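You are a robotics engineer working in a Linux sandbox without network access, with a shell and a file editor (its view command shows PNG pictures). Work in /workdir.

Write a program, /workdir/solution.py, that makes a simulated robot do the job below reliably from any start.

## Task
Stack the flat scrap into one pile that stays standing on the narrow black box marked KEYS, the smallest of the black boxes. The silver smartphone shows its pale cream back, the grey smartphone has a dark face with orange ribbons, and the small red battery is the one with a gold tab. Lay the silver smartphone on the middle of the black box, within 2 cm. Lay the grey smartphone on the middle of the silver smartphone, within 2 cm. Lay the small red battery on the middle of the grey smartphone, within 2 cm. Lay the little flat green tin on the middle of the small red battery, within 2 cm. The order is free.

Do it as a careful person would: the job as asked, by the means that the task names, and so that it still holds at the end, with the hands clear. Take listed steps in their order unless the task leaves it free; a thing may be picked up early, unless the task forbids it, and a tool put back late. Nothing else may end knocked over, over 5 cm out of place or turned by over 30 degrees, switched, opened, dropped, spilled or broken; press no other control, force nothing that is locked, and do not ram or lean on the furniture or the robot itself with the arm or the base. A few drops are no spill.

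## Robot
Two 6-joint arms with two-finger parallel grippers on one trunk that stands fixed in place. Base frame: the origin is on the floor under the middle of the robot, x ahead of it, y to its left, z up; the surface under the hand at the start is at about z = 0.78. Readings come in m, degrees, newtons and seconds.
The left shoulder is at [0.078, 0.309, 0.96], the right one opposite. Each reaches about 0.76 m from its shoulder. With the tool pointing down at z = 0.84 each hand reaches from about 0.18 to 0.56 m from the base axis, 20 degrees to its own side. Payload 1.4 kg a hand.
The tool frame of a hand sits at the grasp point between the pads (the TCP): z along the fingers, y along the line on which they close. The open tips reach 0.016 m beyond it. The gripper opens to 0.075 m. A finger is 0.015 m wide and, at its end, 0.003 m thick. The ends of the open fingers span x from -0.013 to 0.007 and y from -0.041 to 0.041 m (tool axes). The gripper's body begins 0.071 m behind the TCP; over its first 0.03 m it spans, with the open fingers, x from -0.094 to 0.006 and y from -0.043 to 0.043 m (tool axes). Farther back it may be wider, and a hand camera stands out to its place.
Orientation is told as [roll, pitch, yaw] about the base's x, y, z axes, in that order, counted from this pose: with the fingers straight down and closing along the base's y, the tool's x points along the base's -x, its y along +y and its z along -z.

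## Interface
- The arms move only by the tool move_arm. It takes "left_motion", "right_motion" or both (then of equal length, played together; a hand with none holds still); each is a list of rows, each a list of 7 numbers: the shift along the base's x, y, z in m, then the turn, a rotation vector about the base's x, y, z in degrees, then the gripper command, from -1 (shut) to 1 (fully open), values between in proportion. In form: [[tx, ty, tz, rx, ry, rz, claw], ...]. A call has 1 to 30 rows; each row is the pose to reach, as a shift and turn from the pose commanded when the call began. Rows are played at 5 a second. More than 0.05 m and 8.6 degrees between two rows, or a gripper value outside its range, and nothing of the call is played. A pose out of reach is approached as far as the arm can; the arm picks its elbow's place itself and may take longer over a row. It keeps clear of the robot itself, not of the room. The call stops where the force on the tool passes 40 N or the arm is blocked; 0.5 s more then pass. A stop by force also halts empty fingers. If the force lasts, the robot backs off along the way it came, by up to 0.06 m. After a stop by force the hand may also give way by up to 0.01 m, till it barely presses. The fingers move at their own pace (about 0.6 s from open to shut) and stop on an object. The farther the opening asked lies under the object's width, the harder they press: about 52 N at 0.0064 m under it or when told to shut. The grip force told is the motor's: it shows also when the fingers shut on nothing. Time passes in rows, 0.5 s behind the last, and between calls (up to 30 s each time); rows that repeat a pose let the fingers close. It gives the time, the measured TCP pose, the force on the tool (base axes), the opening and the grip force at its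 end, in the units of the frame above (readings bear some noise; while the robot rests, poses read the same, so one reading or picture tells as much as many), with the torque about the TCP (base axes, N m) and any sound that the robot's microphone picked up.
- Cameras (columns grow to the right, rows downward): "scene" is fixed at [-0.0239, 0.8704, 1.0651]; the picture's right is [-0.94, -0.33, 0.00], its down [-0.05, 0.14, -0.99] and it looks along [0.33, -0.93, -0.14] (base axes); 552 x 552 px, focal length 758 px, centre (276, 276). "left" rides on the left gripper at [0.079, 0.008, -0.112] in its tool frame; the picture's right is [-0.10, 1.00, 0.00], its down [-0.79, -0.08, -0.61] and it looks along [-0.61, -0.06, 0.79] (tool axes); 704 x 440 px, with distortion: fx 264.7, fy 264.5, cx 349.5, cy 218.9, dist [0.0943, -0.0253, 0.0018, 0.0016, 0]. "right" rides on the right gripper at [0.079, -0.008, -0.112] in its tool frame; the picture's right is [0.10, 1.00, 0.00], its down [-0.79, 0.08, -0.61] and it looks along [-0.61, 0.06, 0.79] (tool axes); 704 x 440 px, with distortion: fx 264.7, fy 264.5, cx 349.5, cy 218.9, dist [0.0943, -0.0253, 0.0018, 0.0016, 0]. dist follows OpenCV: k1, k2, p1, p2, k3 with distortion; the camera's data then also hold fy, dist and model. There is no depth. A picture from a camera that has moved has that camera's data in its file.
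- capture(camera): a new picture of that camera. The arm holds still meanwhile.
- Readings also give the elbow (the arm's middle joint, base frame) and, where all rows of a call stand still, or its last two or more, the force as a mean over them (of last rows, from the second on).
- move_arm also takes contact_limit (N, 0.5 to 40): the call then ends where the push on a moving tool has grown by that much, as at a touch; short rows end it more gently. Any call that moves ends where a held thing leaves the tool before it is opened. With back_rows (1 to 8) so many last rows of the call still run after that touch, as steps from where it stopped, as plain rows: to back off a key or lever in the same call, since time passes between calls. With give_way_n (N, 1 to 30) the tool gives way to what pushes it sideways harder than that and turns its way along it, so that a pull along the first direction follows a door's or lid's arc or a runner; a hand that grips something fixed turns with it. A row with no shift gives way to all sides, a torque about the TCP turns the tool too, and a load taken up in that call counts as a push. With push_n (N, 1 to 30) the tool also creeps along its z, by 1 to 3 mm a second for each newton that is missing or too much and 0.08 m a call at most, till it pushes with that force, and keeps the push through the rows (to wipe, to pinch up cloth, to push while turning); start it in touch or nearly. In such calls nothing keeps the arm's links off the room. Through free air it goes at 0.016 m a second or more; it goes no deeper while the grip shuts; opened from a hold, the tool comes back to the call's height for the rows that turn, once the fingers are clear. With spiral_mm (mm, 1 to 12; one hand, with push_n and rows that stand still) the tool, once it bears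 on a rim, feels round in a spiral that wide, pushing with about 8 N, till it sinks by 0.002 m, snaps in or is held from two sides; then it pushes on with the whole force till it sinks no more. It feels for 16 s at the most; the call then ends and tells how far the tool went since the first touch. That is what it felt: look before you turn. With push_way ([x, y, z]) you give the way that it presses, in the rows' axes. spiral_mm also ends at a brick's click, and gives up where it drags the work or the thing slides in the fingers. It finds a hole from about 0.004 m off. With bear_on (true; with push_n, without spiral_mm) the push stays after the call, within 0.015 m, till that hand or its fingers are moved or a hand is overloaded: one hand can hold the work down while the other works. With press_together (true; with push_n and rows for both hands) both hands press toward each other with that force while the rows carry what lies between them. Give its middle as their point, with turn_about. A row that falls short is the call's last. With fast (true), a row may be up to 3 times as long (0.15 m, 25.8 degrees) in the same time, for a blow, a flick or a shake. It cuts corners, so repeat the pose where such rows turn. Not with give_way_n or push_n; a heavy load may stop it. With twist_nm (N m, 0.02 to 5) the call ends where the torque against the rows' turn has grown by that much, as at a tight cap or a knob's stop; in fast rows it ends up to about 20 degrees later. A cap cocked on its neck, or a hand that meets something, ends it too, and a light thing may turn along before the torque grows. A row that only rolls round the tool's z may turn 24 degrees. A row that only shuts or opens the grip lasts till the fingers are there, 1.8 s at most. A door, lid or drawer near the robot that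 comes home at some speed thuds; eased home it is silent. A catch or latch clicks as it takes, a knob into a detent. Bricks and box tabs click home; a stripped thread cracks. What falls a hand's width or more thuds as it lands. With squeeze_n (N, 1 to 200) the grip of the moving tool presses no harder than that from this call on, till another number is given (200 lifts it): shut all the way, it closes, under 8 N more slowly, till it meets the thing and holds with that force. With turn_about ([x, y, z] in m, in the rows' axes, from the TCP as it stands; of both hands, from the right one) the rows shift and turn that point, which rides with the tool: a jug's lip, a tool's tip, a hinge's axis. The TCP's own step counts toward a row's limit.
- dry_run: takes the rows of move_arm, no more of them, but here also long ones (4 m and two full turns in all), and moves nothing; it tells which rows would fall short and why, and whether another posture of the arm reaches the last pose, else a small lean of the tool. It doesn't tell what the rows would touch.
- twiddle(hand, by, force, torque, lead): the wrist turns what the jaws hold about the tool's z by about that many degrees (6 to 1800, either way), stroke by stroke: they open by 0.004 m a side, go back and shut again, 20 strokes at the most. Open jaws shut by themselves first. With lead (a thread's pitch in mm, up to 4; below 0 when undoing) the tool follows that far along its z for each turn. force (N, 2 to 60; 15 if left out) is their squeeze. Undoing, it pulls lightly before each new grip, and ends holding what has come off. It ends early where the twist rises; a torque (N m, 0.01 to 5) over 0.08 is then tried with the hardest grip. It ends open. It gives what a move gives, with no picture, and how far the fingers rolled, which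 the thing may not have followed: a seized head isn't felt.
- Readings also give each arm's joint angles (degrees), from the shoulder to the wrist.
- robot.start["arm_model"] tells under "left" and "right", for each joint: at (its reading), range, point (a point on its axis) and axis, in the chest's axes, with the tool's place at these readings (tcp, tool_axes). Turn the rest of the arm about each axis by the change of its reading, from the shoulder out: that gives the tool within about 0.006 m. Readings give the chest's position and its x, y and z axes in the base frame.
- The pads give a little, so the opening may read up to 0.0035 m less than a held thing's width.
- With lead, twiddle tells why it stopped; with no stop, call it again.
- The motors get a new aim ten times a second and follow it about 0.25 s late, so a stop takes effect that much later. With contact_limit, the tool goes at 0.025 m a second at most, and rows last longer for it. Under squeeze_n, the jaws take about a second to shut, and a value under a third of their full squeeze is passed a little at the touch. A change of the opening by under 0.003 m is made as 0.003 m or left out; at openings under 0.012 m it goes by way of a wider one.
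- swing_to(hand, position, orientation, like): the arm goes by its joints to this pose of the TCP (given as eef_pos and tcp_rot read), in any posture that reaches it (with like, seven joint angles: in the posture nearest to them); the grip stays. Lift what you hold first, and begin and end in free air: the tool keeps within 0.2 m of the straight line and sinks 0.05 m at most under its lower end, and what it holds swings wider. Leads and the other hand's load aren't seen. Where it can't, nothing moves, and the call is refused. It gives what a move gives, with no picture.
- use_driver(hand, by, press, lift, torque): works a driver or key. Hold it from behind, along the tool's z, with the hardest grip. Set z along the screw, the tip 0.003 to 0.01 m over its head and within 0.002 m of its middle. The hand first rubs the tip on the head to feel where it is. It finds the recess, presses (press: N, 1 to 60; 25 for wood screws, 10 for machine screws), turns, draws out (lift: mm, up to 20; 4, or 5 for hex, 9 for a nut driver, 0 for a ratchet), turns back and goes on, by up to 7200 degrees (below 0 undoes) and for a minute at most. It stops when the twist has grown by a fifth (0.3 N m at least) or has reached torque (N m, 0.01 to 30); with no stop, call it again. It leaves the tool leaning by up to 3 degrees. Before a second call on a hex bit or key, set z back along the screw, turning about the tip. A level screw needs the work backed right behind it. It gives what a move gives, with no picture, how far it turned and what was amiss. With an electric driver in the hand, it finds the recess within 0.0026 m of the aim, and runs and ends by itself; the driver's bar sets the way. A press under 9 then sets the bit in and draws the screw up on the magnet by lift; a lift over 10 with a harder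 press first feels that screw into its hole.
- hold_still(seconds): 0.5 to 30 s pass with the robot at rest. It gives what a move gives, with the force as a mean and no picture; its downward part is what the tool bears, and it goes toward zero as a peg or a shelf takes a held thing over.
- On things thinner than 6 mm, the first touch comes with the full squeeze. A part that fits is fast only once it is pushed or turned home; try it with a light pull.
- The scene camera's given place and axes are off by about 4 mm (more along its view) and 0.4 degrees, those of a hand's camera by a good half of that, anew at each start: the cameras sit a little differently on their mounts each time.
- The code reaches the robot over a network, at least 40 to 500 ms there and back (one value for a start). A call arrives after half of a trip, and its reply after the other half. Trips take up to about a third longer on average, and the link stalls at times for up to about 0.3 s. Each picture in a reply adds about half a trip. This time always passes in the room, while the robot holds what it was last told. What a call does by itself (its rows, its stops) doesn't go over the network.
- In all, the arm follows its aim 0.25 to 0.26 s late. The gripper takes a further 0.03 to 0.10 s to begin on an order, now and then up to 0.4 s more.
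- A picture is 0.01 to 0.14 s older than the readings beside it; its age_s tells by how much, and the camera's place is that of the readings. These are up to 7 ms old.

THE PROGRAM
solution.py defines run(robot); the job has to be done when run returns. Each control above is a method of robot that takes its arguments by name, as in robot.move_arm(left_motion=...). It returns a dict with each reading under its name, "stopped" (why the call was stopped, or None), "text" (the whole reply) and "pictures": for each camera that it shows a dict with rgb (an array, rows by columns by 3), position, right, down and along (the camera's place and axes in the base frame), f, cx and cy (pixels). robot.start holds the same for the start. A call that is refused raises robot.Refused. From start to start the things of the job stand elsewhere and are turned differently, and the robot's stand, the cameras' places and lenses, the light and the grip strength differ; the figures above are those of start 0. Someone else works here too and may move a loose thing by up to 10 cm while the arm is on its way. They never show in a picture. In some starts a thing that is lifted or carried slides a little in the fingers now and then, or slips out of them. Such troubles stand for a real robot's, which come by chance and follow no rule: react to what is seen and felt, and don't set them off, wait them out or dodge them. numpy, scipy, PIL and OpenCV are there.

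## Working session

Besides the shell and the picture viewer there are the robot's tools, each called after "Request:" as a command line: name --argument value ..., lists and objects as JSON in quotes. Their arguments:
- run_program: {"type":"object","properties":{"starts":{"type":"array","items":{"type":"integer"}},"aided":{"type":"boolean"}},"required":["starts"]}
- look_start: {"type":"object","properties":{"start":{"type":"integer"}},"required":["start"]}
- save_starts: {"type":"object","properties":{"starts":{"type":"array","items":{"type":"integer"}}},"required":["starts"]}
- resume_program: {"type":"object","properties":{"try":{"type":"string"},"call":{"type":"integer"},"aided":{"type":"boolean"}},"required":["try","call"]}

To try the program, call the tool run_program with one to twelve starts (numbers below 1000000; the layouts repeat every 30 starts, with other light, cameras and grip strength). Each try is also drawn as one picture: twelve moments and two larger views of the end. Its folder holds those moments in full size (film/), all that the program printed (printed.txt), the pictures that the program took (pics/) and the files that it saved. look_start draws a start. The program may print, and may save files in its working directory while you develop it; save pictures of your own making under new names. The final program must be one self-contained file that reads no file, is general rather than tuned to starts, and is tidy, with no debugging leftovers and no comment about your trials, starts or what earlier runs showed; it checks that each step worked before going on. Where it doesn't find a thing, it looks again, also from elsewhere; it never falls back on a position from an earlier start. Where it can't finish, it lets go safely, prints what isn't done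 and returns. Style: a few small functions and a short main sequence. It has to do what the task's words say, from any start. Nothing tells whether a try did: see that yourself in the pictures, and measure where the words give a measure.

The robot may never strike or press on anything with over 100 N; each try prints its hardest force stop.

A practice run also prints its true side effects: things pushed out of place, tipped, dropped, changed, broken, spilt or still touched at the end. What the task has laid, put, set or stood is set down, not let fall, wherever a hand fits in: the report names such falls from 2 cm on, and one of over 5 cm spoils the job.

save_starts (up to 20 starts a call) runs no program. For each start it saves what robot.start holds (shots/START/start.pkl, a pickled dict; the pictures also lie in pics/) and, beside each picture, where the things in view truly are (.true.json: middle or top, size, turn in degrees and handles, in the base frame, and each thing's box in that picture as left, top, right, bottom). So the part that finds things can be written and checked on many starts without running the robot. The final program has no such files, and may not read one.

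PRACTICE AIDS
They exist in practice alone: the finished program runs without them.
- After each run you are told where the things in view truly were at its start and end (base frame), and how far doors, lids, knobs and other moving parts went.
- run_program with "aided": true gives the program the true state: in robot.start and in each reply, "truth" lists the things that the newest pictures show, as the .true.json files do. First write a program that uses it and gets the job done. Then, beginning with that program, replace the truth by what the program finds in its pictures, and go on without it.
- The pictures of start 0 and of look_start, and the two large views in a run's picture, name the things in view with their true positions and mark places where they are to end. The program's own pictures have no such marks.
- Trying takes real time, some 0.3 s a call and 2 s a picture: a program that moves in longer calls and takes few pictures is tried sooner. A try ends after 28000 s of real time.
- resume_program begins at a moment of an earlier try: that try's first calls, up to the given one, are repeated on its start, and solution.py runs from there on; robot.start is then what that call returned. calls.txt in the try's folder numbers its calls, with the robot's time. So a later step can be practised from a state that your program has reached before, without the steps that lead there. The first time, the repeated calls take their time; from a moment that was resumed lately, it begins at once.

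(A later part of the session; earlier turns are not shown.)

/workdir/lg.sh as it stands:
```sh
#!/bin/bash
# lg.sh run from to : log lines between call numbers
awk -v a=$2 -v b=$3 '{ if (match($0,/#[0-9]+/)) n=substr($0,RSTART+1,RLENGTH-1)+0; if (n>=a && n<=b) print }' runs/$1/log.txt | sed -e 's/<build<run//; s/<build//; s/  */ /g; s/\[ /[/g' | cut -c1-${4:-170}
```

```bash
cd /workdir && wc -l main.py main_v9.py tail.py && ./lg.sh 023_start132 20 110
```

```text
  965 main.py
  963 main_v9.py
   86 tail.py
 2014 total
 #21 t213.7 l move<travel<park n11 ask[-12.7 178.8 3.9] got[-15.1 180. 4.5] rot[0.4 0.1 0.1] z184.6 F[-2.6, -1.7, -1.1] o0.0751 g0.0
SURVEY 4922 front 0.287
 guess tin s=0.82 at[529.2 -210.1 786. -25.3 0. 0. ]
 guess tin s=0.82 at[529.2 -210.1 786. 154.7 0. 0. ]
 guess tin s=0.82 at[529.2 -210.2 786. -24.7 0. 0. ]
 guess tin s=0.82 at[529.2 -210.2 786. 155.3 0. 0. ]
 guess tin s=0.83 at[529.3 -210.1 786. 154.5 0. 0. ]
 guess tin s=0.83 at[529.3 -210.1 786. -25.5 0. 0. ]
 guess battery s=0.80 at[524.4 -26.3 785. -90.4 0. 0. ]
 guess battery s=0.69 at[524.8 -26.5 785. 89.9 0. 0. ]
 guess display s=0.43 at[415.8 -256.7 789.5 -22.4 0. 0. ]
 FIT locate<find_all<survey display s=0.73 own[0.7 2.4 -0.1 11.4 -2.2 7.8] at[417.5 -254.7 789.4 -14.9 -3. 11.2]
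 FIT locate<find_all<survey phone body s=0.26 own[-0.1 -0.2 0.8 -3.5 -0.9 -0.2] at[425.9 -228.8 787.8 -30.9 -0.9 -3.5]
 FIT locate<find_all<survey phone body s=0.23 own[-2. 0.1 0.8 2.1 -0.3 0.2] at[436.7 -104.9 807.8 13.7 -0.3 2.1]
 guess silver phone s=0.81 at[445.7 -153. 808. -166.1 0. 0. ]
 FIT find_all<survey<run box s=0.08 own[-2.2 1. 0. 0. 0. -1. ] at[445. -155.8 800. -164.4 0. 0. ]
FOUND box [442.6 -155.5 800. -163.4 0. 0. ]
FOUND silver phone [445.7 -153. 808. -166.1 0. 0. ]
FOUND phone body [417.5 -254.7 787. -14.9 0. 0. ]
FOUND display [417.5 -254.7 789.4 -14.9 -3. 11.2]
FOUND battery [524.4 -26.3 785. -90.4 0. 0. ]
FOUND tin [529.3 -210.1 786. -25.5 0. 0. ]
PLAN display right [70. 0. 0.] open 0.031 strain [-2.2 -1.6 -3.5 -3.1] [-1.6 -1.1 -4.1 -3.4] to [417.5 -254.7 789.5 -14.9 0. 0. ] cpu 0.0
!!! refit display
 #23 t240.2 r move<travel<pick n19 ask[124.5 195. -108. ] got[124.8 194.1 -106.2] rot[-1.6 3.9 0.6] z77.1 F[-2.8, -0.8, -0.7] o0.0307 g0.0
LOOK #25 specks 1128 change[-9.8 4.4 2.1 1.3 3. -0.3] err[-7.3 -10.5 0.1 -3.3 3.6 -3.7] tipz 79.4
 guess display s=0.71 at[416.9 -254. 789.5 -14.6 -3. 11.2]
 #26 t243.5 r move<settle<pick n6 ask[8.8 -3. -29.2] got[9.4 -2. -34.5] rot[-0.1 0.8 0.7] z44.5 F[3.5, 0.7, -0.2] o0.0307 g0.0
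 #27 t244.5 r move<settle<pick n2 ask[-0.6 -1. 5.3] got[0.5 0.2 6.3] rot[-0. -0.1 0.6] z50.8 F[3.6, 0.3, -0.4] o0.0307 g0.0
 #28 t245.5 r move<settle<pick n2 ask[-1.1 -1.2 -1. ] got[-0.7 -1.1 -0.9] rot[-0.2 0.1 0. ] z49.9 F[4.1, 1.1, -1.2] o0.0307 g0.0
LOOK #29 specks 997 change[-1.4 2.2 -2.3 0.5 0.1 0. ] err[-8.7 -8.4 -2.1 -2.8 3.8 -3.7] tipz 47.6
 guess display s=0.78 at[417. -253.9 789.5 -14.5 -3.1 11.2]
 #30 t247.4 r move<settle<pick n4 ask[1. -2.1 -17.8] got[2.5 -1. -9.7] rot[0.4 -1.3 -0.1] z37.8 F[0.4, -0.3, 1.7] o0.0307 g0.1
 #31 t248.6 r move<settle<pick n3 ask[-1.5 -1.1 -8.1] got[-3.9 -1.9 -10.2] rot[0. 0.2 -0.1] z27.7 F[-0.6, 0.3, 0.8] o0.0307 g0.0
 #32 t249.6 r move<settle<pick n2 ask[2.4 0.8 2.1] got[1.1 1.1 -0.1] rot[0. 0.2 -0. ] z27.6 F[-5.7, -1.7, -0.4] o0.0307 g0.0
 #33 t250.5 r move<settle<pick n2 ask[1.3 -0.3 2.2] got[2. -0.3 2.7] rot[-0. 0.1 -0.2] z30.3 F[-2.9, 0.1, 1.0] o0.0307 g0.0
LOOK #34 specks 866 change[0.3 -0.1 1.1 0.1 -0.1 -0.1] err[-8.4 -8.5 -1.1 -2.7 3.7 -3.8] tipz 31.4
 guess display s=0.81 at[417. -253.8 789.5 -14.5 -3.1 11.2]
 #35 t252.0 r lower<straddle<pick n2 ask[-1. 0.2 -5.6] got[0.9 -0.2 -3.9] rot[0.1 -0.2 0.1] z27.4 F[1.1, 0.4, 1.8] o0.0307 g0.0
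 #36 t253.0 r lower<straddle<pick n2 ask[-1.9 0.4 -4. ] got[-1.7 0.3 -4.2] rot[0. -0.4 0.2] z23.2 F[0.4, -0.7, 1.6] o0.0307 g0.1
 #37 t253.9 r lower<straddle<pick n2 ask[-0.2 0.1 -2.4] got[-1.7 -0.8 -3.8] rot[-0.3 0.3 -0.1] z19.5 F[-2.8, -0.3, 0.9] o0.0307 g0.1
 #38 t254.9 r lower<straddle<pick n2 ask[0. 0. -2.] got[0.6 0.1 0. ] rot[0. -0.1 -0. ] z19.5 F[-1.8, -0.7, 1.8] o0.0307 g0.1
 #39 t255.9 r lower<straddle<pick n2 ask[0. 0. -2.] got[1.2 0.4 -1.6] rot[0. -0.1 0.1] z17.9 F[-0.1, 0.0, 1.8] o0.0307 g0.2
 #40 t256.9 r lower<straddle<pick n2 ask[0. 0. -2.] got[0.4 0.3 -2.2] rot[0. 0. 0.] z15.7 F[-0.5, -0.3, 2.4] o0.0307 g0.1
 #41 t258.8 r set_opening<pick<transfer n6 ask[0. 0. 0.] got[-0.2 -0.3 -0.3] rot[-0.1 0.1 0. ] z15.4 F[-1.9, -0.1, 1.5] o0.0089 g59.2
LOOK #42 specks 802 change[0.2 -1. 0.3 -0.1 0. -0.2] err[-8.2 -9.5 -0.8 -2.7 3.7 -3.9] tipz 15.6
 FIT pick<transfer display s=0.83 own[-5.6 -5.4 0. -0. -0. -17.8] at[410.3 -257.5 788.2 -32. 0.5 11.6]
CORRECT right [-1.3 0.9 0. ] -> [1.2 -4.7 137.7]
 #43 t260.3 r lift<pick<transfer n2 ask[0. 0. 4.] got[-1.6 -0.9 0.1] rot[-0. 0.5 -0.1] z15.8 F[-1.7, -0.6, 0.3] o0.0089 g58.9
 #44 t261.3 r lift<pick<transfer n2 ask[1.6 0.9 4. ] got[0.3 0.5 1.1] rot[-0.1 0.4 -0. ] z16.9 F[0.9, -0.7, -2.3] o0.0089 g59.0
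 #45 t262.3 r lift<pick<transfer n2 ask[1.3 0.4 4. ] got[-0.5 0. 1.4] rot[-0.2 0.6 -0. ] z18.3 F[3.4, 0.7, -2.0] o0.0089 g58.8
 #46 t263.2 r lift<pick<transfer n2 ask[1.8 0.4 4. ] got[0.5 -0.2 2.5] rot[-0.1 0.4 -0. ] z20.8 F[0.2, -0.7, -2.3] o0.0089 g59.3
 #47 t264.2 r lift<pick<transfer n2 ask[1.3 0.6 4. ] got[2.4 0.9 5.5] rot[-0. -0.4 0. ] z26.2 F[0.8, 0.3, -2.2] o0.0089 g58.7
LOOK #48 specks 871 change[-0.3 -0.4 -1.1 0. 0. -0. ] err[-9.8 -9. -1.8 -2.7 3.7 -3.9] tipz 25.2
 guess display s=0.81 at[411.4 -257.5 797.8 -31.6 0.1 11.8]
 #49 t266.6 r move<travel<carry n6 ask[0. 0. 40.7] got[0. 0.1 40.2] rot[0.1 0.1 0. ] z65.4 F[0.3, 0.2, -2.1] o0.0089 g59.2
 #50 t268.8 r move<travel<carry n8 ask[77.9 19.1 -0.6] got[80.7 19.4 8.2] rot[2. 0.6 -0. ] z74.5 F[-9.1, -2.4, -0.7] o0.0089 g59.2
LOOK #52 specks 880 change[0.7 -1.3 2.1 -0.5 -0.8 0.2] err[-9.1 -10.3 0.3 -3.2 2.9 -3.8] tipz 76.9
 guess display s=0.85 at[496.3 -240.2 850.7 -14.8 0. 1.5]
 guess phone body s=0.45 at[426.1 -227.1 787. 148.7 0. 0. ]
 guess phone body s=0.45 at[426.1 -227.1 787. -31.3 0. 0. ]
 FIT locate<confirm<aim phone body s=0.64 own[-4.2 2. -12.8 -1. 5.2 -0.5] at[423.6 -223.1 774.2 -31.9 5.2 -1.1]
!!! Setback: the phone body isn't where the display can be laid on it.
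 #54 t276.8 r move<travel<carry n16 ask[-149.8 236.9 -16.7] got[-149.1 237.6 -16.3] rot[0.8 1.1 0.3] z60.6 F[-3.1, -4.7, -0.5] o0.0089 g58.6
LOOK #56 specks 1011 change[10.5 -9.5 -0. -1.5 -2.9 0.2] err[1.4 -19.8 0.3 -4.7 -0. -3.7] tipz 60.8
 #57 t279.3 r lower<put_down<run n2 ask[-11.2 8.9 -6. ] got[-10.1 7.7 -6.2] rot[-0.5 -0.3 0.5] z54.6 F[-1.1, -3.1, -0.4] o0.0089 g59.2
 #58 t280.3 r lower<put_down<run n2 ask[-1.1 1.2 -6. ] got[0.2 3.3 -4.6] rot[0.3 -0.4 -0.3] z49.9 F[1.0, 0.4, 1.5] o0.0089 g59.0
 #59 t281.2 r lower<put_down<run n2 ask[-1.3 -2.1 -6. ] got[-1.7 -1.8 -4.8] rot[0.2 -0.1 -0.4] z45.1 F[-0.5, 0.1, 1.2] o0.0089 g58.8
 #60 t282.3 r lower<put_down<run n2 ask[0.4 -0.3 -6. ] got[-0.2 -0.1 -5.3] rot[-0. 0.3 -0.1] z39.8 F[0.0, 0.0, 0.9] o0.0089 g59.2
 #61 t283.3 r lower<put_down<run n2 ask[0.6 -0.2 -6. ] got[-1.2 -1.4 -7.6] rot[-0.1 0.3 0.1] z32.2 F[0.1, -0.1, 1.8] o0.0089 g59.5
 #62 t284.3 r lower<put_down<run n2 ask[1.8 1.2 -6. ] got[0.7 0.1 -7. ] rot[-0.3 0.5 0.1] z25.3 F[-2.0, -2.2, 0.4] o0.0089 g58.6
 #63 t285.2 r lower<put_down<run n2 ask[1.1 1.1 -6. ] got[2.6 4.1 -5.1] rot[0.4 -0.4 0.2] z20.1 F[0.8, 0.8, 1.0] o0.0089 g58.7
 #64 t286.2 r lower<put_down<run n2 ask[-1.5 -3. -4.7] got[-1.4 -2.3 -4.1] rot[0.2 -0.2 0.1] z16.0 F[0.4, -0.8, 0.9] o0.0089 g58.8
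 #65 t287.2 r lower<put_down<run n2 ask[-0.1 -0.7 -3. ] got[-0.7 -0.8 -3.5] rot[-0.1 0.1 0.1] z12.5 F[-1.4, -0.9, 1.0] o0.0089 g59.3
 #66 t288.2 r lower<put_down<run n2 ask[0.6 0.1 -2. ] got[1. 0. -1.1] rot[-0. -0. -0.] z11.4 F[-0.3, -0.6, 0.8] o0.0089 g58.9
 #67 t289.1 r lower<put_down<run n2 ask[0. 0. -2.] got[0. -0.2 -1.5] rot[0.1 -0. 0. ] z9.9 F[-0.9, -0.2, 2.1] o0.0089 g59.1
 #68 t290.1 r lower<put_down<run n2 ask[0. 0. -2.] got[-0.1 0.1 -1.2] rot[0. 0. 0.] z8.7 F[-1.0, -0.5, 2.3] o0.0089 g58.6
 #69 t291.1 r lower<put_down<run n2 ask[0. 0. -2.] got[0.2 -0.2 -0.2] rot[0. 0. 0.] z8.5 F[-1.6, -1.6, 2.7] o0.0089 g59.5
 #70 t292.1 r lower<put_down<run n2 ask[0. 0. -2.] got[-0.3 0.3 -0.2] rot[0. 0. 0.] z8.3 F[-0.9, -2.1, 3.5] o0.0089 g58.7
 #71 t293.1 r lower<put_down<run n2 ask[0. 0. 4.] got[0.2 -0.3 0.3] rot[-0.1 0. -0. ] z8.6 F[-2.7, -2.0, 2.5] o0.0089 g58.7
 #72 t294.0 r lift<let_go<put_down n2 ask[0. 0. 1.2] got[0.1 -0.2 0.1] rot[0. 0. 0.] z8.7 F[-2.2, -3.6, 1.5] o0.0089 g59.6
 #73 t295.0 r lift<let_go<put_down n2 ask[-0.1 0.2 1.2] got[-0.3 0.3 0.1] rot[0. 0. 0.] z8.8 F[0.1, -0.5, 1.4] o0.0089 g59.1
 #74 t296.0 r lift<let_go<put_down n2 ask[0.2 -0.1 1.2] got[0.3 -0.4 0.1] rot[0. 0. 0.] z8.9 F[-0.9, -0.8, 1.2] o0.0089 g59.1
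 #75 t296.9 r lift<let_go<put_down n2 ask[-0.1 0.3 1.2] got[-0.4 0.1 0.2] rot[0. 0. 0.] z9.1 F[-0.1, -0.1, 1.0] o0.0089 g59.2
 #76 t298.0 r lift<let_go<put_down n2 ask[0.3 0.2 1.2] got[-0.8 -1.3 0.3] rot[-0.2 0.2 -0. ] z9.4 F[-2.3, -3.2, -0.3] o0.0089 g58.6
 #77 t300.0 r set_opening<let_go<put_down n6 ask[0. 0. 0.] got[0.7 0.7 1.5] rot[0. 0. 0.] z10.9 F[-2.5, -4.1, 0.1] o0.0229 g0.1
 #78 t300.9 r lift<let_go<put_down n2 ask[0. 0. 4.] got[-0.8 -1.5 0.7] rot[-0.4 0.3 -0.1] z11.7 F[-5.6, -6.2, 1.2] o0.0229 g0.1
 #79 t301.9 r lift<let_go<put_down n2 ask[0.8 1.5 4. ] got[0.3 0.4 1.5] rot[-0.3 0.2 -0.1] z13.2 F[-1.9, -2.0, -0.9] o0.0229 g0.0
 #80 t302.9 r lift<let_go<put_down n2 ask[0.5 1.1 4. ] got[0.5 1.1 1.6] rot[-0.3 0.1 -0. ] z14.8 F[-0.4, -1.0, -1.2] o0.0229 g0.1
 #81 t303.9 r lift<let_go<put_down n2 ask[0. 0. 4.] got[0.4 -0.5 1.2] rot[-0.3 0.1 -0.1] z16.0 F[1.2, 3.2, -2.0] o0.0229 g0.1
 #82 t304.8 r lift<let_go<put_down n2 ask[-0.4 0.5 4. ] got[0.6 1.1 5.2] rot[0.2 -0.3 0.2] z21.1 F[3.9, 6.4, -1.0] o0.0229 g0.1
 #83 t306.4 r move<travel<let_go n5 ask[0. 0. 30.] got[-0.9 -1. 29.5] rot[-0.1 0.1 -0. ] z50.6 F[-0.2, -0.9, -1.8] o0.0229 g0.0
 #85 t309.4 r move<travel<survey n7 ask[0. 0. 49.3] got[1. 0.1 48.2] rot[-0.1 0.1 -0. ] z98.9 F[-0.7, -0.4, -2.4] o0.0229 g0.1
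 #86 t314.2 r move<travel<survey n21 ask[-55.6 -63.1 75.1] got[-55. -58.3 79.7] rot[-5.3 -5.1 1.1] z178.1 F[3.3, 4.1, 2.5] o0.0751 g0.1
 #89 t318.4 r move<travel<survey n11 ask[169.4 -84.8 -14.6] got[168.7 -86. -7.7] rot[-0.1 -1.3 -0.5] z169.8 F[-6.0, -1.5, -1.9] o0.0751 g0.1
 #92 t322.8 r move<travel<survey n12 ask[-159.3 -108.8 13.1] got[-158.6 -109.9 8.4] rot[0.2 0.4 -0.9] z179.3 F[3.0, 1.7, 1.9] o0.0751 g0.0
 #95 t327.0 r move<travel<park n11 ask[-10.7 -178.9 4.7] got[-13.2 -178.6 6.2] rot[0.1 0.1 0.1] z185.5 F[-2.5, 1.3, -1.3] o0.0751 g0.0
 #97 t332.8 l move<travel<survey n21 ask[4.8 -373.1 -9.1] got[4.9 -373.5 -6.7] rot[-0.9 0.3 -0.2] z176.5 F[-3.3, 3.5, -1.7] o0.0751 g0.0
 #100 t337.0 l move<travel<survey n11 ask[169.9 80.5 -12.4] got[166.8 78.4 -11.8] rot[-0.2 -0. 0.2] z163.7 F[-4.8, 1.9, -1.4] o0.0751 g0.1
 #103 t341.4 l move<travel<survey n12 ask[-157. 112.1 19.4] got[-149.1 112.8 15.5] rot[0.8 -0.3 -0. ] z180.1 F[3.0, -1.2, 0.1] o0.0751 g0.1
 #106 t345.8 l move<travel<park n11 ask[-17.9 179.2 4. ] got[-23.9 179.2 5.2] rot[0.3 -0. 0.3] z185.2 F[-1.6, -0.8, -2.1] o0.0751 g0.1
SURVEY 19736 front 0.285
 guess tin s=0.79 at[529.2 -210.2 786. -24.6 0. 0. ]
 guess battery s=0.78 at[524.4 -26.4 785. -91. 0. 0. ]
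 guess display s=0.73 at[350.7 -1.7 782.5 0. 0. 0. ]
 guess phone body s=0.66 at[426.1 -228.3 787. 148.8 0. 0. ]
 guess phone body s=0.66 at[426.1 -228.3 787. -31.1 0. 0. ]
 FIT locate<find_all<survey phone body s=0.66 own[0.1 -0. -0.1 0.1 0.1 -0. ] at[426.2 -228.4 786.9 -31.2 0.1 0.1]
 guess silver phone s=0.80 at[445.8 -153.1 808. -165.9 0. 0. ]
 FIT find_all<survey<run box s=0.05 own[-2.7 0.3 0. 0. 0. 0.1] at[445.3 -155. 800. -163.3 0. 0. ]
FOUND box [442.6 -155.5 800. -163.4 0. 0. ]
FOUND silver phone [445.8 -153.1 808. -165.9 0. 0. ]
FOUND phone body [426.1 -228.3 787. -31.1 0. 0. ]
FOUND display [350.7 -1.7 782.5 0. 0. 0. ]
FOUND battery [524.4 -26.4 785. -91. 0. 0. ]
FOUND tin [529.2 -210.2 786. -24.6 0. 0. ]
!!! Setback: no way to move the display.
 #108 t381.1 r move<travel<survey n18 ask[-27.6 323.3 -8.4] got[-27.6 321. -7.6] rot[0.5 0.6 0.2] z174.8 F[-2.4, -2.8, -0.8] o0.0751 g0.1
```

```bash
cd /workdir && sed -n 1,420p main.py
```

```text
"""Stacks two phones, a battery and a tin on the narrow black box.

The arms' readings are off by degrees, so every hand picture is located against the wood grain of
the bench, and the things are found in it by fitting small painted models of them.
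Poses are 4 x 4 matrices in the base frame; a thing's pose is that of the middle of its top face.
"""
import contextlib
import functools
import itertools
from dataclasses import dataclass, replace
from operator import itemgetter

import cv2
import numpy as np
from scipy.interpolate import interp1d
from scipy.optimize import least_squares
from scipy.spatial.transform import Rotation

BENCH = 0.78
PILE = ["box", "silver phone", "grey phone", "battery", "tin"]
IN_PARTS = ["box", "silver phone", "phone body", "display", "battery", "tin"]  # the grey phone's display lies loose
SIZE = {"box": (0.056, 0.024, 0.020), "silver phone": (0.094, 0.052, 0.008),
        "grey phone": (0.090, 0.050, 0.0095), "phone body": (0.090, 0.050, 0.007), "display": (0.085, 0.049, 0.0025),
        "battery": (0.044, 0.024, 0.005), "tin": (0.029, 0.021, 0.006)}
BELOW = dict(zip(PILE[1:], PILE)) | {"display": "phone body"}
SHIFTS = {"battery": (0.007, 0.011)}  # off the middle, away from the grey phone's arched ribbon
LEEWAY = {"silver phone": 0.007, "grey phone": 0.008, "battery": 0.017, "tin": 0.008}  # from the middle
FAINT, SEEN, PLAIN = 0.25, 0.5, 0.68  # likeness that will do for a thing felt in the hand, for any, and beyond doubt


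class Setback(Exception):
    """A step did not go as planned."""


# ---------------------------------------------------------------- geometry

def frame(position, turn=np.eye(3)):
    pose = np.eye(4)
    pose[:3, :3], pose[:3, 3] = turn, position
    return pose


def level(x, y, z, yaw=0):
    return frame([x, y, z], Rotation.from_euler("z", yaw, degrees=True).as_matrix())


def apply(pose, points):
    return points @ pose[:3, :3].T + pose[:3, 3]


def nudge(pose, step):
    """The pose shifted by step[:3] and turned by the rotation vector step[3:]."""
    return frame(pose[:3, 3] + step[:3], Rotation.from_rotvec(step[3:]).as_matrix() @ pose[:3, :3])


def offset(pose, origin):
    """The step that nudges origin to pose."""
    turn = Rotation.from_matrix(pose[:3, :3] @ origin[:3, :3].T)
    return np.r_[pose[:3, 3] - origin[:3, 3], turn.as_rotvec()]


def raised(pose, height):
    return level(0, 0, height) @ pose


def apart(a, b):
    return np.linalg.norm(a[:2, 3] - b[:2, 3])


def differ(a, b):
    step = offset(a, b)
    return np.linalg.norm(step[:3]) > 0.008 or np.linalg.norm(step[3:]) > 0.15


def mesh(xs, ys, z):
    return np.dstack(np.meshgrid(xs, ys, [z], indexing="ij")).astype(np.float32)


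inv, first_item = np.linalg.inv, itemgetter(0)


# ---------------------------------------------------------------- the hand's shape

DOWN = np.diag([-1.0, 1.0, -1.0])
WIDE = 0.075
TIP = np.array([0.007, 0, 0.016])
FINGER = [(0.016, -0.004, 0.003), (-0.004, -0.024, 0.005), (-0.022, -0.044, 0.009),
          (-0.042, -0.094, 0.022), (-0.071, -0.094, 0.024)]  # z, x of the back edge, thickness


def hand_pose(position, yaw=0, lean=0, roll=0):
    return frame(position, Rotation.from_euler("ZYX", [yaw, -lean, roll], degrees=True).as_matrix() @ DOWN)


def finger_points(opening, side):
    zs = np.linspace(FINGER[-1][0], FINGER[0][0], 23)
    z, back, thick = np.array(FINGER[::-1]).T
    return np.array([(x, side * (opening / 2 + y), h)
                     for h in zs for x in np.linspace(TIP[0], np.interp(h, z, back), 7)
                     for y in (0, np.interp(h, z, thick))])


@functools.cache
def hand_points(opening):
    camera = np.array(list(itertools.product((0.065, 0.093), (-0.022, 0.022), (-0.126, -0.098))))
    return np.vstack([finger_points(opening, -1), finger_points(opening, 1), camera])


def tip_height(hand):
    return apply(hand, TIP)[2] - BENCH


# ---------------------------------------------------------------- locating the pictures

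SIFT = cv2.SIFT_create(2500, contrastThreshold=0.02, enable_precise_upscale=True)
MAP = mesh(np.arange(0.15, 0.75, 0.001), np.arange(-0.55, 0.5, 0.001), BENCH)


def masked_blur(image, mask, sigma):
    return cv2.GaussianBlur(image * mask, None, sigma) / np.maximum(cv2.GaussianBlur(mask, None, sigma), 1e-3)


class View:
    """A hand picture, the pose it was taken from, and the part of it that the hand leaves free."""

    def __init__(self, picture, arm):
        self.picture, self.mount = picture, arm.mount
        self.read, self.pose = arm.read_pose() @ inv(arm.mount), arm.pose() @ inv(arm.mount)
        self.free = np.zeros(picture["rgb"].shape[:2], np.uint8)
        self.free[:int(picture["cy"] + 0.25 * picture["fy"])] = 1
        for side in (-1, 1):
            finger = finger_points(arm.gap(), side)
            for part in (finger[finger[:, 2] > -0.025], finger[finger[:, 2] < -0.02]):
                self.hide(apply(self.hand(), part))
        self.find_grain()

    def hand(self):
        return self.pose @ self.mount

    def project(self, points):
        p = self.picture
        x, y, z = np.moveaxis(apply(inv(self.pose).astype(np.float32), points.astype(np.float32)), -1, 0)
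        x, y = x / np.maximum(z, 1e-3), y / np.maximum(z, 1e-3)
        k1, k2, p1, p2 = map(float, p["dist"][:4])
        r2 = np.minimum(x * x + y * y, 2.6)
        bend = 1 + r2 * (k1 + k2 * r2) + 2 * p1 * y + 2 * p2 * x
        return np.stack([(x * bend + p2 * r2) * p["f"] + p["cx"], (y * bend + p1 * r2) * p["fy"] + p["cy"]], -1)

    def hide(self, points):
        hull = cv2.convexHull(self.project(points).round().astype(np.int32))
        cv2.fillConvexPoly(self.free, hull, 0)
        cv2.polylines(self.free, [hull], True, 0, 9)

    def sample(self, points):
        """The colours seen at a grid of points, and which of the points are in free view."""
        pixels = self.project(points).astype(np.float32)
        return (cv2.remap(self.picture["rgb"], pixels, None, cv2.INTER_LINEAR),
                cv2.remap(self.free, pixels, None, cv2.INTER_NEAREST) > 0)

    def find_grain(self):
        rgb, seen = self.sample(MAP)
        grey = np.log(cv2.cvtColor(rgb, cv2.COLOR_RGB2GRAY).astype(np.float32) + 8)
        grain = (grey - masked_blur(grey, seen.astype(np.float32), 8)) * seen
        grain = np.clip(128 + 400 * grain, 0, 255).astype(np.uint8)
        spots = SIFT.detect(grain, cv2.erode(seen.astype(np.uint8), np.ones((7, 7), np.uint8)))
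        spots = list({spot.pt: spot for spot in spots}.values())
        for spot in spots:
            spot.angle = 0
        spots, self.marks = SIFT.compute(grain, spots)
        places = np.array([(spot.pt[1], spot.pt[0], 0) for spot in spots]).reshape(-1, 3) * 0.001 + MAP[0, 0]
        self.rays = apply(inv(self.pose), places)


def on_bench(camera, rays):
    ways = rays @ camera[:3, :3].T
    return camera[:2, 3] + ways[:, :2] * (BENCH - camera[2, 3]) / ways[:, 2:]


def shared_rays(a, b):
    """The rays of two views that meet the same specks of the bench, or None."""
    if min(len(a.rays), len(b.rays)) < 12:
        return None
    pairs = [p for p, q in cv2.BFMatcher().knnMatch(a.marks, b.marks, 2) if p.distance < 0.8 * q.distance]
    rays_a, rays_b = a.rays[[p.queryIdx for p in pairs]], b.rays[[p.trainIdx for p in pairs]]
    at_a, at_b = on_bench(a.pose, rays_a), on_bench(b.pose, rays_b)
    near = np.flatnonzero(np.linalg.norm(at_a - at_b, axis=1) < 0.09)
    if len(near) < 12:
        return None
    good = near[cv2.findHomography(at_a[near], at_b[near], cv2.RANSAC, 0.0015)[1].ravel() > 0]
    return (rays_a[good], rays_b[good]) if len(good) >= 12 else None


def align(views, fixed=()):
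    """Corrects the views' poses till all agree on the bench. Returns the specks that they share."""
    every = [*views, *fixed]
    links = [(i, j, rays) for i in range(len(views)) for j in range(i + 1, len(every))
             if (rays := shared_rays(every[i], every[j]))]
    if not links:
        return np.zeros((0, 2))
    doubt = np.tile([0.004] * 3 + [0.07] * 3, len(views))

    def misfit(steps):
        poses = [nudge(v.read, s) for v, s in zip(views, steps.reshape(-1, 6))] + [v.pose for v in fixed]
        gaps = [(on_bench(poses[i], a) - on_bench(poses[j], b)) / (poses[i][2, 3] + poses[j][2, 3] - 2 * BENCH)
                for i, j, (a, b) in links]
        return np.r_[steps / doubt, np.vstack(gaps).ravel() / 0.0015]

    first = np.concatenate([offset(v.pose, v.read) for v in views])
    steps = first + least_squares(lambda more: misfit(first + more), 0 * first, loss="soft_l1", x_scale=doubt,
                                  max_nfev=30).x
    for view, step in zip(views, steps.reshape(-1, 6)):
        view.pose = nudge(view.read, step)
    return np.vstack([on_bench(every[i].pose, a) for i, _, (a, _) in links])


# ---------------------------------------------------------------- the things' looks (millimetres)

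def outline(length, width, radius, at=(0, 0, 0)):
    angles = np.radians([quarter * 90 + a for quarter in range(4) for a in (0, 30, 60, 90)])
    corners = np.repeat([(1, 1), (-1, 1), (-1, -1), (1, -1)], 4, axis=0) * [length / 2 - radius, width / 2 - radius]
    return np.c_[corners + radius * np.c_[np.cos(angles), np.sin(angles)], np.zeros(16)] + at


def slab(top, depth, colour, side_colour):
    foot = top - [0, 0, depth]
    return [(side_colour, np.array([foot[i - 1], foot[i], top[i], top[i - 1]])) for i in range(16)] + [(colour, top)]


def side_labels(colour, x0, x1, y, z0, z1):
    label = np.array([[x0, -y, z0], [x1, -y, z0], [x1, -y, z1], [x0, -y, z1]], float)
    return [(colour, label), (colour, label * [-1, -1, 1])]


def ribbon(colour, line, width):
    half = np.array([width / 2, 0, 0])
    strips = [np.array([a - half, a + half, b + half, b - half]) for a, b in zip(line, line[1:])]
    return [(colour, face) for strip in strips for face in (strip, strip[::-1])]


def moved(pose, faces):
    return [(colour, apply(pose, face)) for colour, face in faces]


WOOD, ORANGE = (95, 80, 65), (190, 115, 30)
ARCH = np.linspace([-19, -2.5, 0], [-11, 24.5, 0], 9) + np.outer(np.sin(np.linspace(0, np.pi, 9)), [0, 0, 14.5])
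DISPLAY = moved(level(-2.5, 0, 0, -3), slab(outline(85, 49, 3), 2, (165, 165, 165), (200, 200, 200))
                + [((35, 39, 46), outline(82.5, 46.5, 2)), (ORANGE, outline(39, 9.6, 0, (-20.5, -16, 0)))]
                + ribbon(ORANGE, ARCH, 10))
BODY = slab(outline(90, 50, 6), 7, (150, 141, 123), (65, 58, 49)) + [((35, 35, 35), outline(87, 47, 5))]
FACES = {
    "box": slab(outline(56, 24, 0), 20, (62, 64, 70), (26, 27, 30))
    + [((140, 140, 140), outline(18, 5, 0, (-5, 6.5, 0))), ((90, 91, 95), outline(36, 9, 0, (-3, -2.5, 0)))]
    + side_labels((65, 65, 65), -22, 6, 12, -14, -6) + side_labels((110, 110, 115), 12, 24, 12, -16, -4),
    "silver phone": slab(outline(94, 52, 7), 8, (215, 200, 178), (130, 115, 95))
    + [((45, 45, 48), outline(14, 14, 3, (35, 13.5, 0)))],
    "grey phone": moved(level(0, 0, -2.5), BODY) + DISPLAY,
    "phone body": BODY,
    "display": DISPLAY,
    "battery": slab(outline(44, 24, 0.5), 5, (230, 60, 52), (185, 35, 30))
    + [((215, 190, 190), outline(5.6, 11.5, 0, (16, 4.3, 0))), ((240, 190, 185), outline(4, 16, 0, (-15.7, 0, 0)))],
    "tin": slab(outline(29.5, 21.5, 2.5), 6, (190, 200, 195), (160, 160, 155))
    + [((50, 155, 95), outline(27.5, 19.5, 1.5)), ((190, 205, 200), outline(10, 10, 5))],
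}


def paint(faces, eye, half):
    """A model as it shows from the eye on the plane of its top, and the area that it covers there."""
    rgb = np.full((6 * half[0] + 3, 6 * half[1] + 3, 3), WOOD, np.uint8)
    area = np.zeros(rgb.shape[:2], np.uint8)
    for colour, face in faces:
        flat = eye[:2] + (face[:, :2] - eye[:2]) * eye[2] / (eye[2] - face[:, 2:])
        if cv2.contourArea(flat.astype(np.float32), True) > 0:
            corners = [((flat + half)[:, ::-1] * 3 + 1).round().astype(np.int32)]
            cv2.fillPoly(rgb, corners, colour)
            cv2.fillPoly(area, corners, 1)
    area = cv2.dilate(area[1::3, 1::3], cv2.getStructuringElement(cv2.MORPH_ELLIPSE, (11, 11)))
    return cv2.resize(rgb, area.shape[::-1], interpolation=cv2.INTER_AREA), area > 0


def contrast(rgb, seen, fine, coarse):
    """Local differences of brightness and hue, which outlast a change of light."""
    mix = np.float32([[1 / 3, 1 / 3, 1 / 3], [1.5, -1.5, 0], [1, 1, -2]])
    tones = cv2.transform(cv2.log(rgb.astype(np.float32) + 20), mix)
    mask = np.dstack([seen] * 3).astype(np.float32)
    return np.tanh((masked_blur(tones, mask, fine) - masked_blur(tones, mask, coarse)) / 0.25) * mask


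def unit(values):
    return values.ravel() / (np.linalg.norm(values) + 1e-6)


# ---------------------------------------------------------------- finding the things

LYING, LOOSE = (0, 1, 5), range(6)  # the ways in which a fit may move a model


def fit_once(views, name, pose, ways, blur):
    half = (np.array(SIZE[name][:2]) * 500 + SIZE[name][2] * 1000 + 10).astype(int)
    grid = mesh(np.arange(-half[0], half[0] + 1), np.arange(-half[1], half[1] + 1), 0) / 1000
    steps = np.diag([0.0004] * 3 + [0.015] * 3)[list(ways)]
    parts, wanted = [], []
    for view in views:
        rgb, area = paint(FACES[name], apply(inv(pose), view.pose[:3, 3]) * 1000, half)
        seen = view.sample(apply(pose, grid))[1]
        if (seen & area).sum() > 0.5 * area.sum():
            parts.append((view, seen, seen & area))
            wanted.append(unit(contrast(rgb, seen, *blur)[seen & area]))
    if not parts:
        return 0, pose
    wanted = np.concatenate(wanted)

    def shown(step):
        points = apply(pose @ nudge(np.eye(4), step), grid)
        return np.concatenate([unit(contrast(v.sample(points)[0], seen, *blur)[used]) for v, seen, used in parts])

    for _ in range(5):
        now = shown(np.zeros(6))
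        likeness = now @ wanted / len(parts)
        slopes = np.array([shown(step) - shown(-step) for step in steps]).T / 2
        change = np.clip(np.linalg.lstsq(slopes, wanted / max(likeness, 0.5) - now, rcond=None)[0], -5, 5)
        pose = pose @ nudge(np.eye(4), change @ steps)
        if abs(change).max() < 0.2:
            break
    return likeness, pose


def fit(views, name, pose, ways=LYING):
    """How well a thing's model matches near this pose at best, and where."""
    for blur in (2, 7), (1, 4), (1, 4):
        likeness, pose = fit_once(views, name, pose, ways, blur)
    return likeness, pose


def guesses(views, name, front, near, reach=1):
    """The likeliest few poses of a thing behind the bench's front edge, level with a pose and within reach of it."""
    def summed(image, kernel):
        return cv2.filter2D(image, -1, kernel, borderType=cv2.BORDER_CONSTANT)

    grid = mesh(front + np.arange(0, 0.42, 0.002), np.arange(-0.42, 0.42, 0.002), near[2, 3])
    total, weights = np.zeros(grid.shape, np.float32), np.full(grid.shape[:2], 1e-6, np.float32)
    for view in views:
        rgb, seen = view.sample(grid)
        weight = seen / np.linalg.norm(grid - view.pose[:3, 3], axis=2) ** 3
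        total += contrast(rgb, seen, 0.8, 4) * weight[..., None]
        weights += weight
    top = total / weights[..., None]
    half = np.full(2, 2 * int(np.hypot(*SIZE[name][:2]) * 250 + 4))
    scores = []
    for yaw in range(0, 360, 10):
        rgb, area = paint(moved(level(0, 0, 0, yaw), FACES[name]), np.array([0, 0, 1e4]), half)
        model, area = (contrast(rgb, np.ones_like(area), 1.6, 8) * area[..., None])[::2, ::2], area[::2, ::2]
        match = sum(summed(top[..., c], model[..., c]) for c in range(3))
        energy = summed((top ** 2).sum(2), area.astype(np.float32)) + 0.015 * area.sum()
        scores.append(match / np.linalg.norm(model) / np.sqrt(energy))
    scores = np.array(scores) * (np.linalg.norm(grid - near[:3, 3], axis=2) < reach)
    for _ in range(8):
        k, i, j = np.unravel_index(scores.argmax(), scores.shape)
        scores[np.arange(k - 3, k + 4) % 36, max(i - 5, 0):i + 6, max(j - 5, 0):j + 6] = 0
        yield level(*grid[i, j], 10 * k)


def better(old, new, margin):
    return new if new[0] > old[0] + margin else old


def locate(views, name, searches, least=SEEN):
    """A thing's pose, from one set of guesses after the other till it shows plainly; None if it isn't seen."""
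    best = 0, None
    for poses in searches:
        found = max((fit(views, name, pose) for pose in poses), key=first_item)
        if 0.2 < found[0] < PLAIN:
            found = better(found, fit(views, name, found[1], LOOSE), 0.15)
        best = better(best, found, 0.03)
        if best[0] >= PLAIN:
            break
    return best[1] if best[0] > least else None


def body_under(display):
    """A guess at the pose of the grey phone's body, where the display hides it."""
    x, y, z = display[:3, 3]
    top = max(z - SIZE["display"][2], BENCH + SIZE["phone body"][2])
    return level(x, y, top, np.degrees(np.arctan2(display[1, 0], display[0, 0])))


# ---------------------------------------------------------------- the arms

class Arm:
    """One arm, commanded in true poses: it keeps the error of its readings as last seen."""

    def __init__(self, robot, name, side):
        self.robot, self.name, self.side = robot, name, side
        self.base = np.array([0.06, 0.3 * side, 0.96])
        self.reply = robot.start
        self.error, self.opening, self.pinch = np.zeros(6), WIDE, None
        self.height_doubt = 0.008  # of the finger tips, till they have felt the bench
        camera = robot.start["pictures"][name]
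        axes = Rotation.from_matrix(np.array([camera[k] for k in ("right", "down", "along")]).T).as_matrix()
        self.mount = inv(frame(camera["position"], axes)) @ self.read_pose()  # the hand in its camera's frame

    def read_pose(self):
        roll, pitch, yaw = self.reply[self.name + "_tcp_rot"]
        return hand_pose(self.reply[self.name + "_eef_pos"], yaw, -pitch, roll)

    def pose(self):
        return nudge(self.read_pose(), self.error)

    def gap(self):
        return self.reply[self.name + "_opening"]

    def view(self):
        return View(self.robot.capture(camera=self.name)["pictures"][self.name], self)

    def correct(self, shift):
        """Takes note that the fingers lie this far from where the hand's camera puts them."""
        self.mount = self.mount @ frame(shift @ self.pose()[:3, :3])
        self.error[:3] += shift

    def strains(self, pose):
        """How near the arm is to full stretch, the wrist's bend, full fold and the wrist's twist; 1 is the limit."""
```

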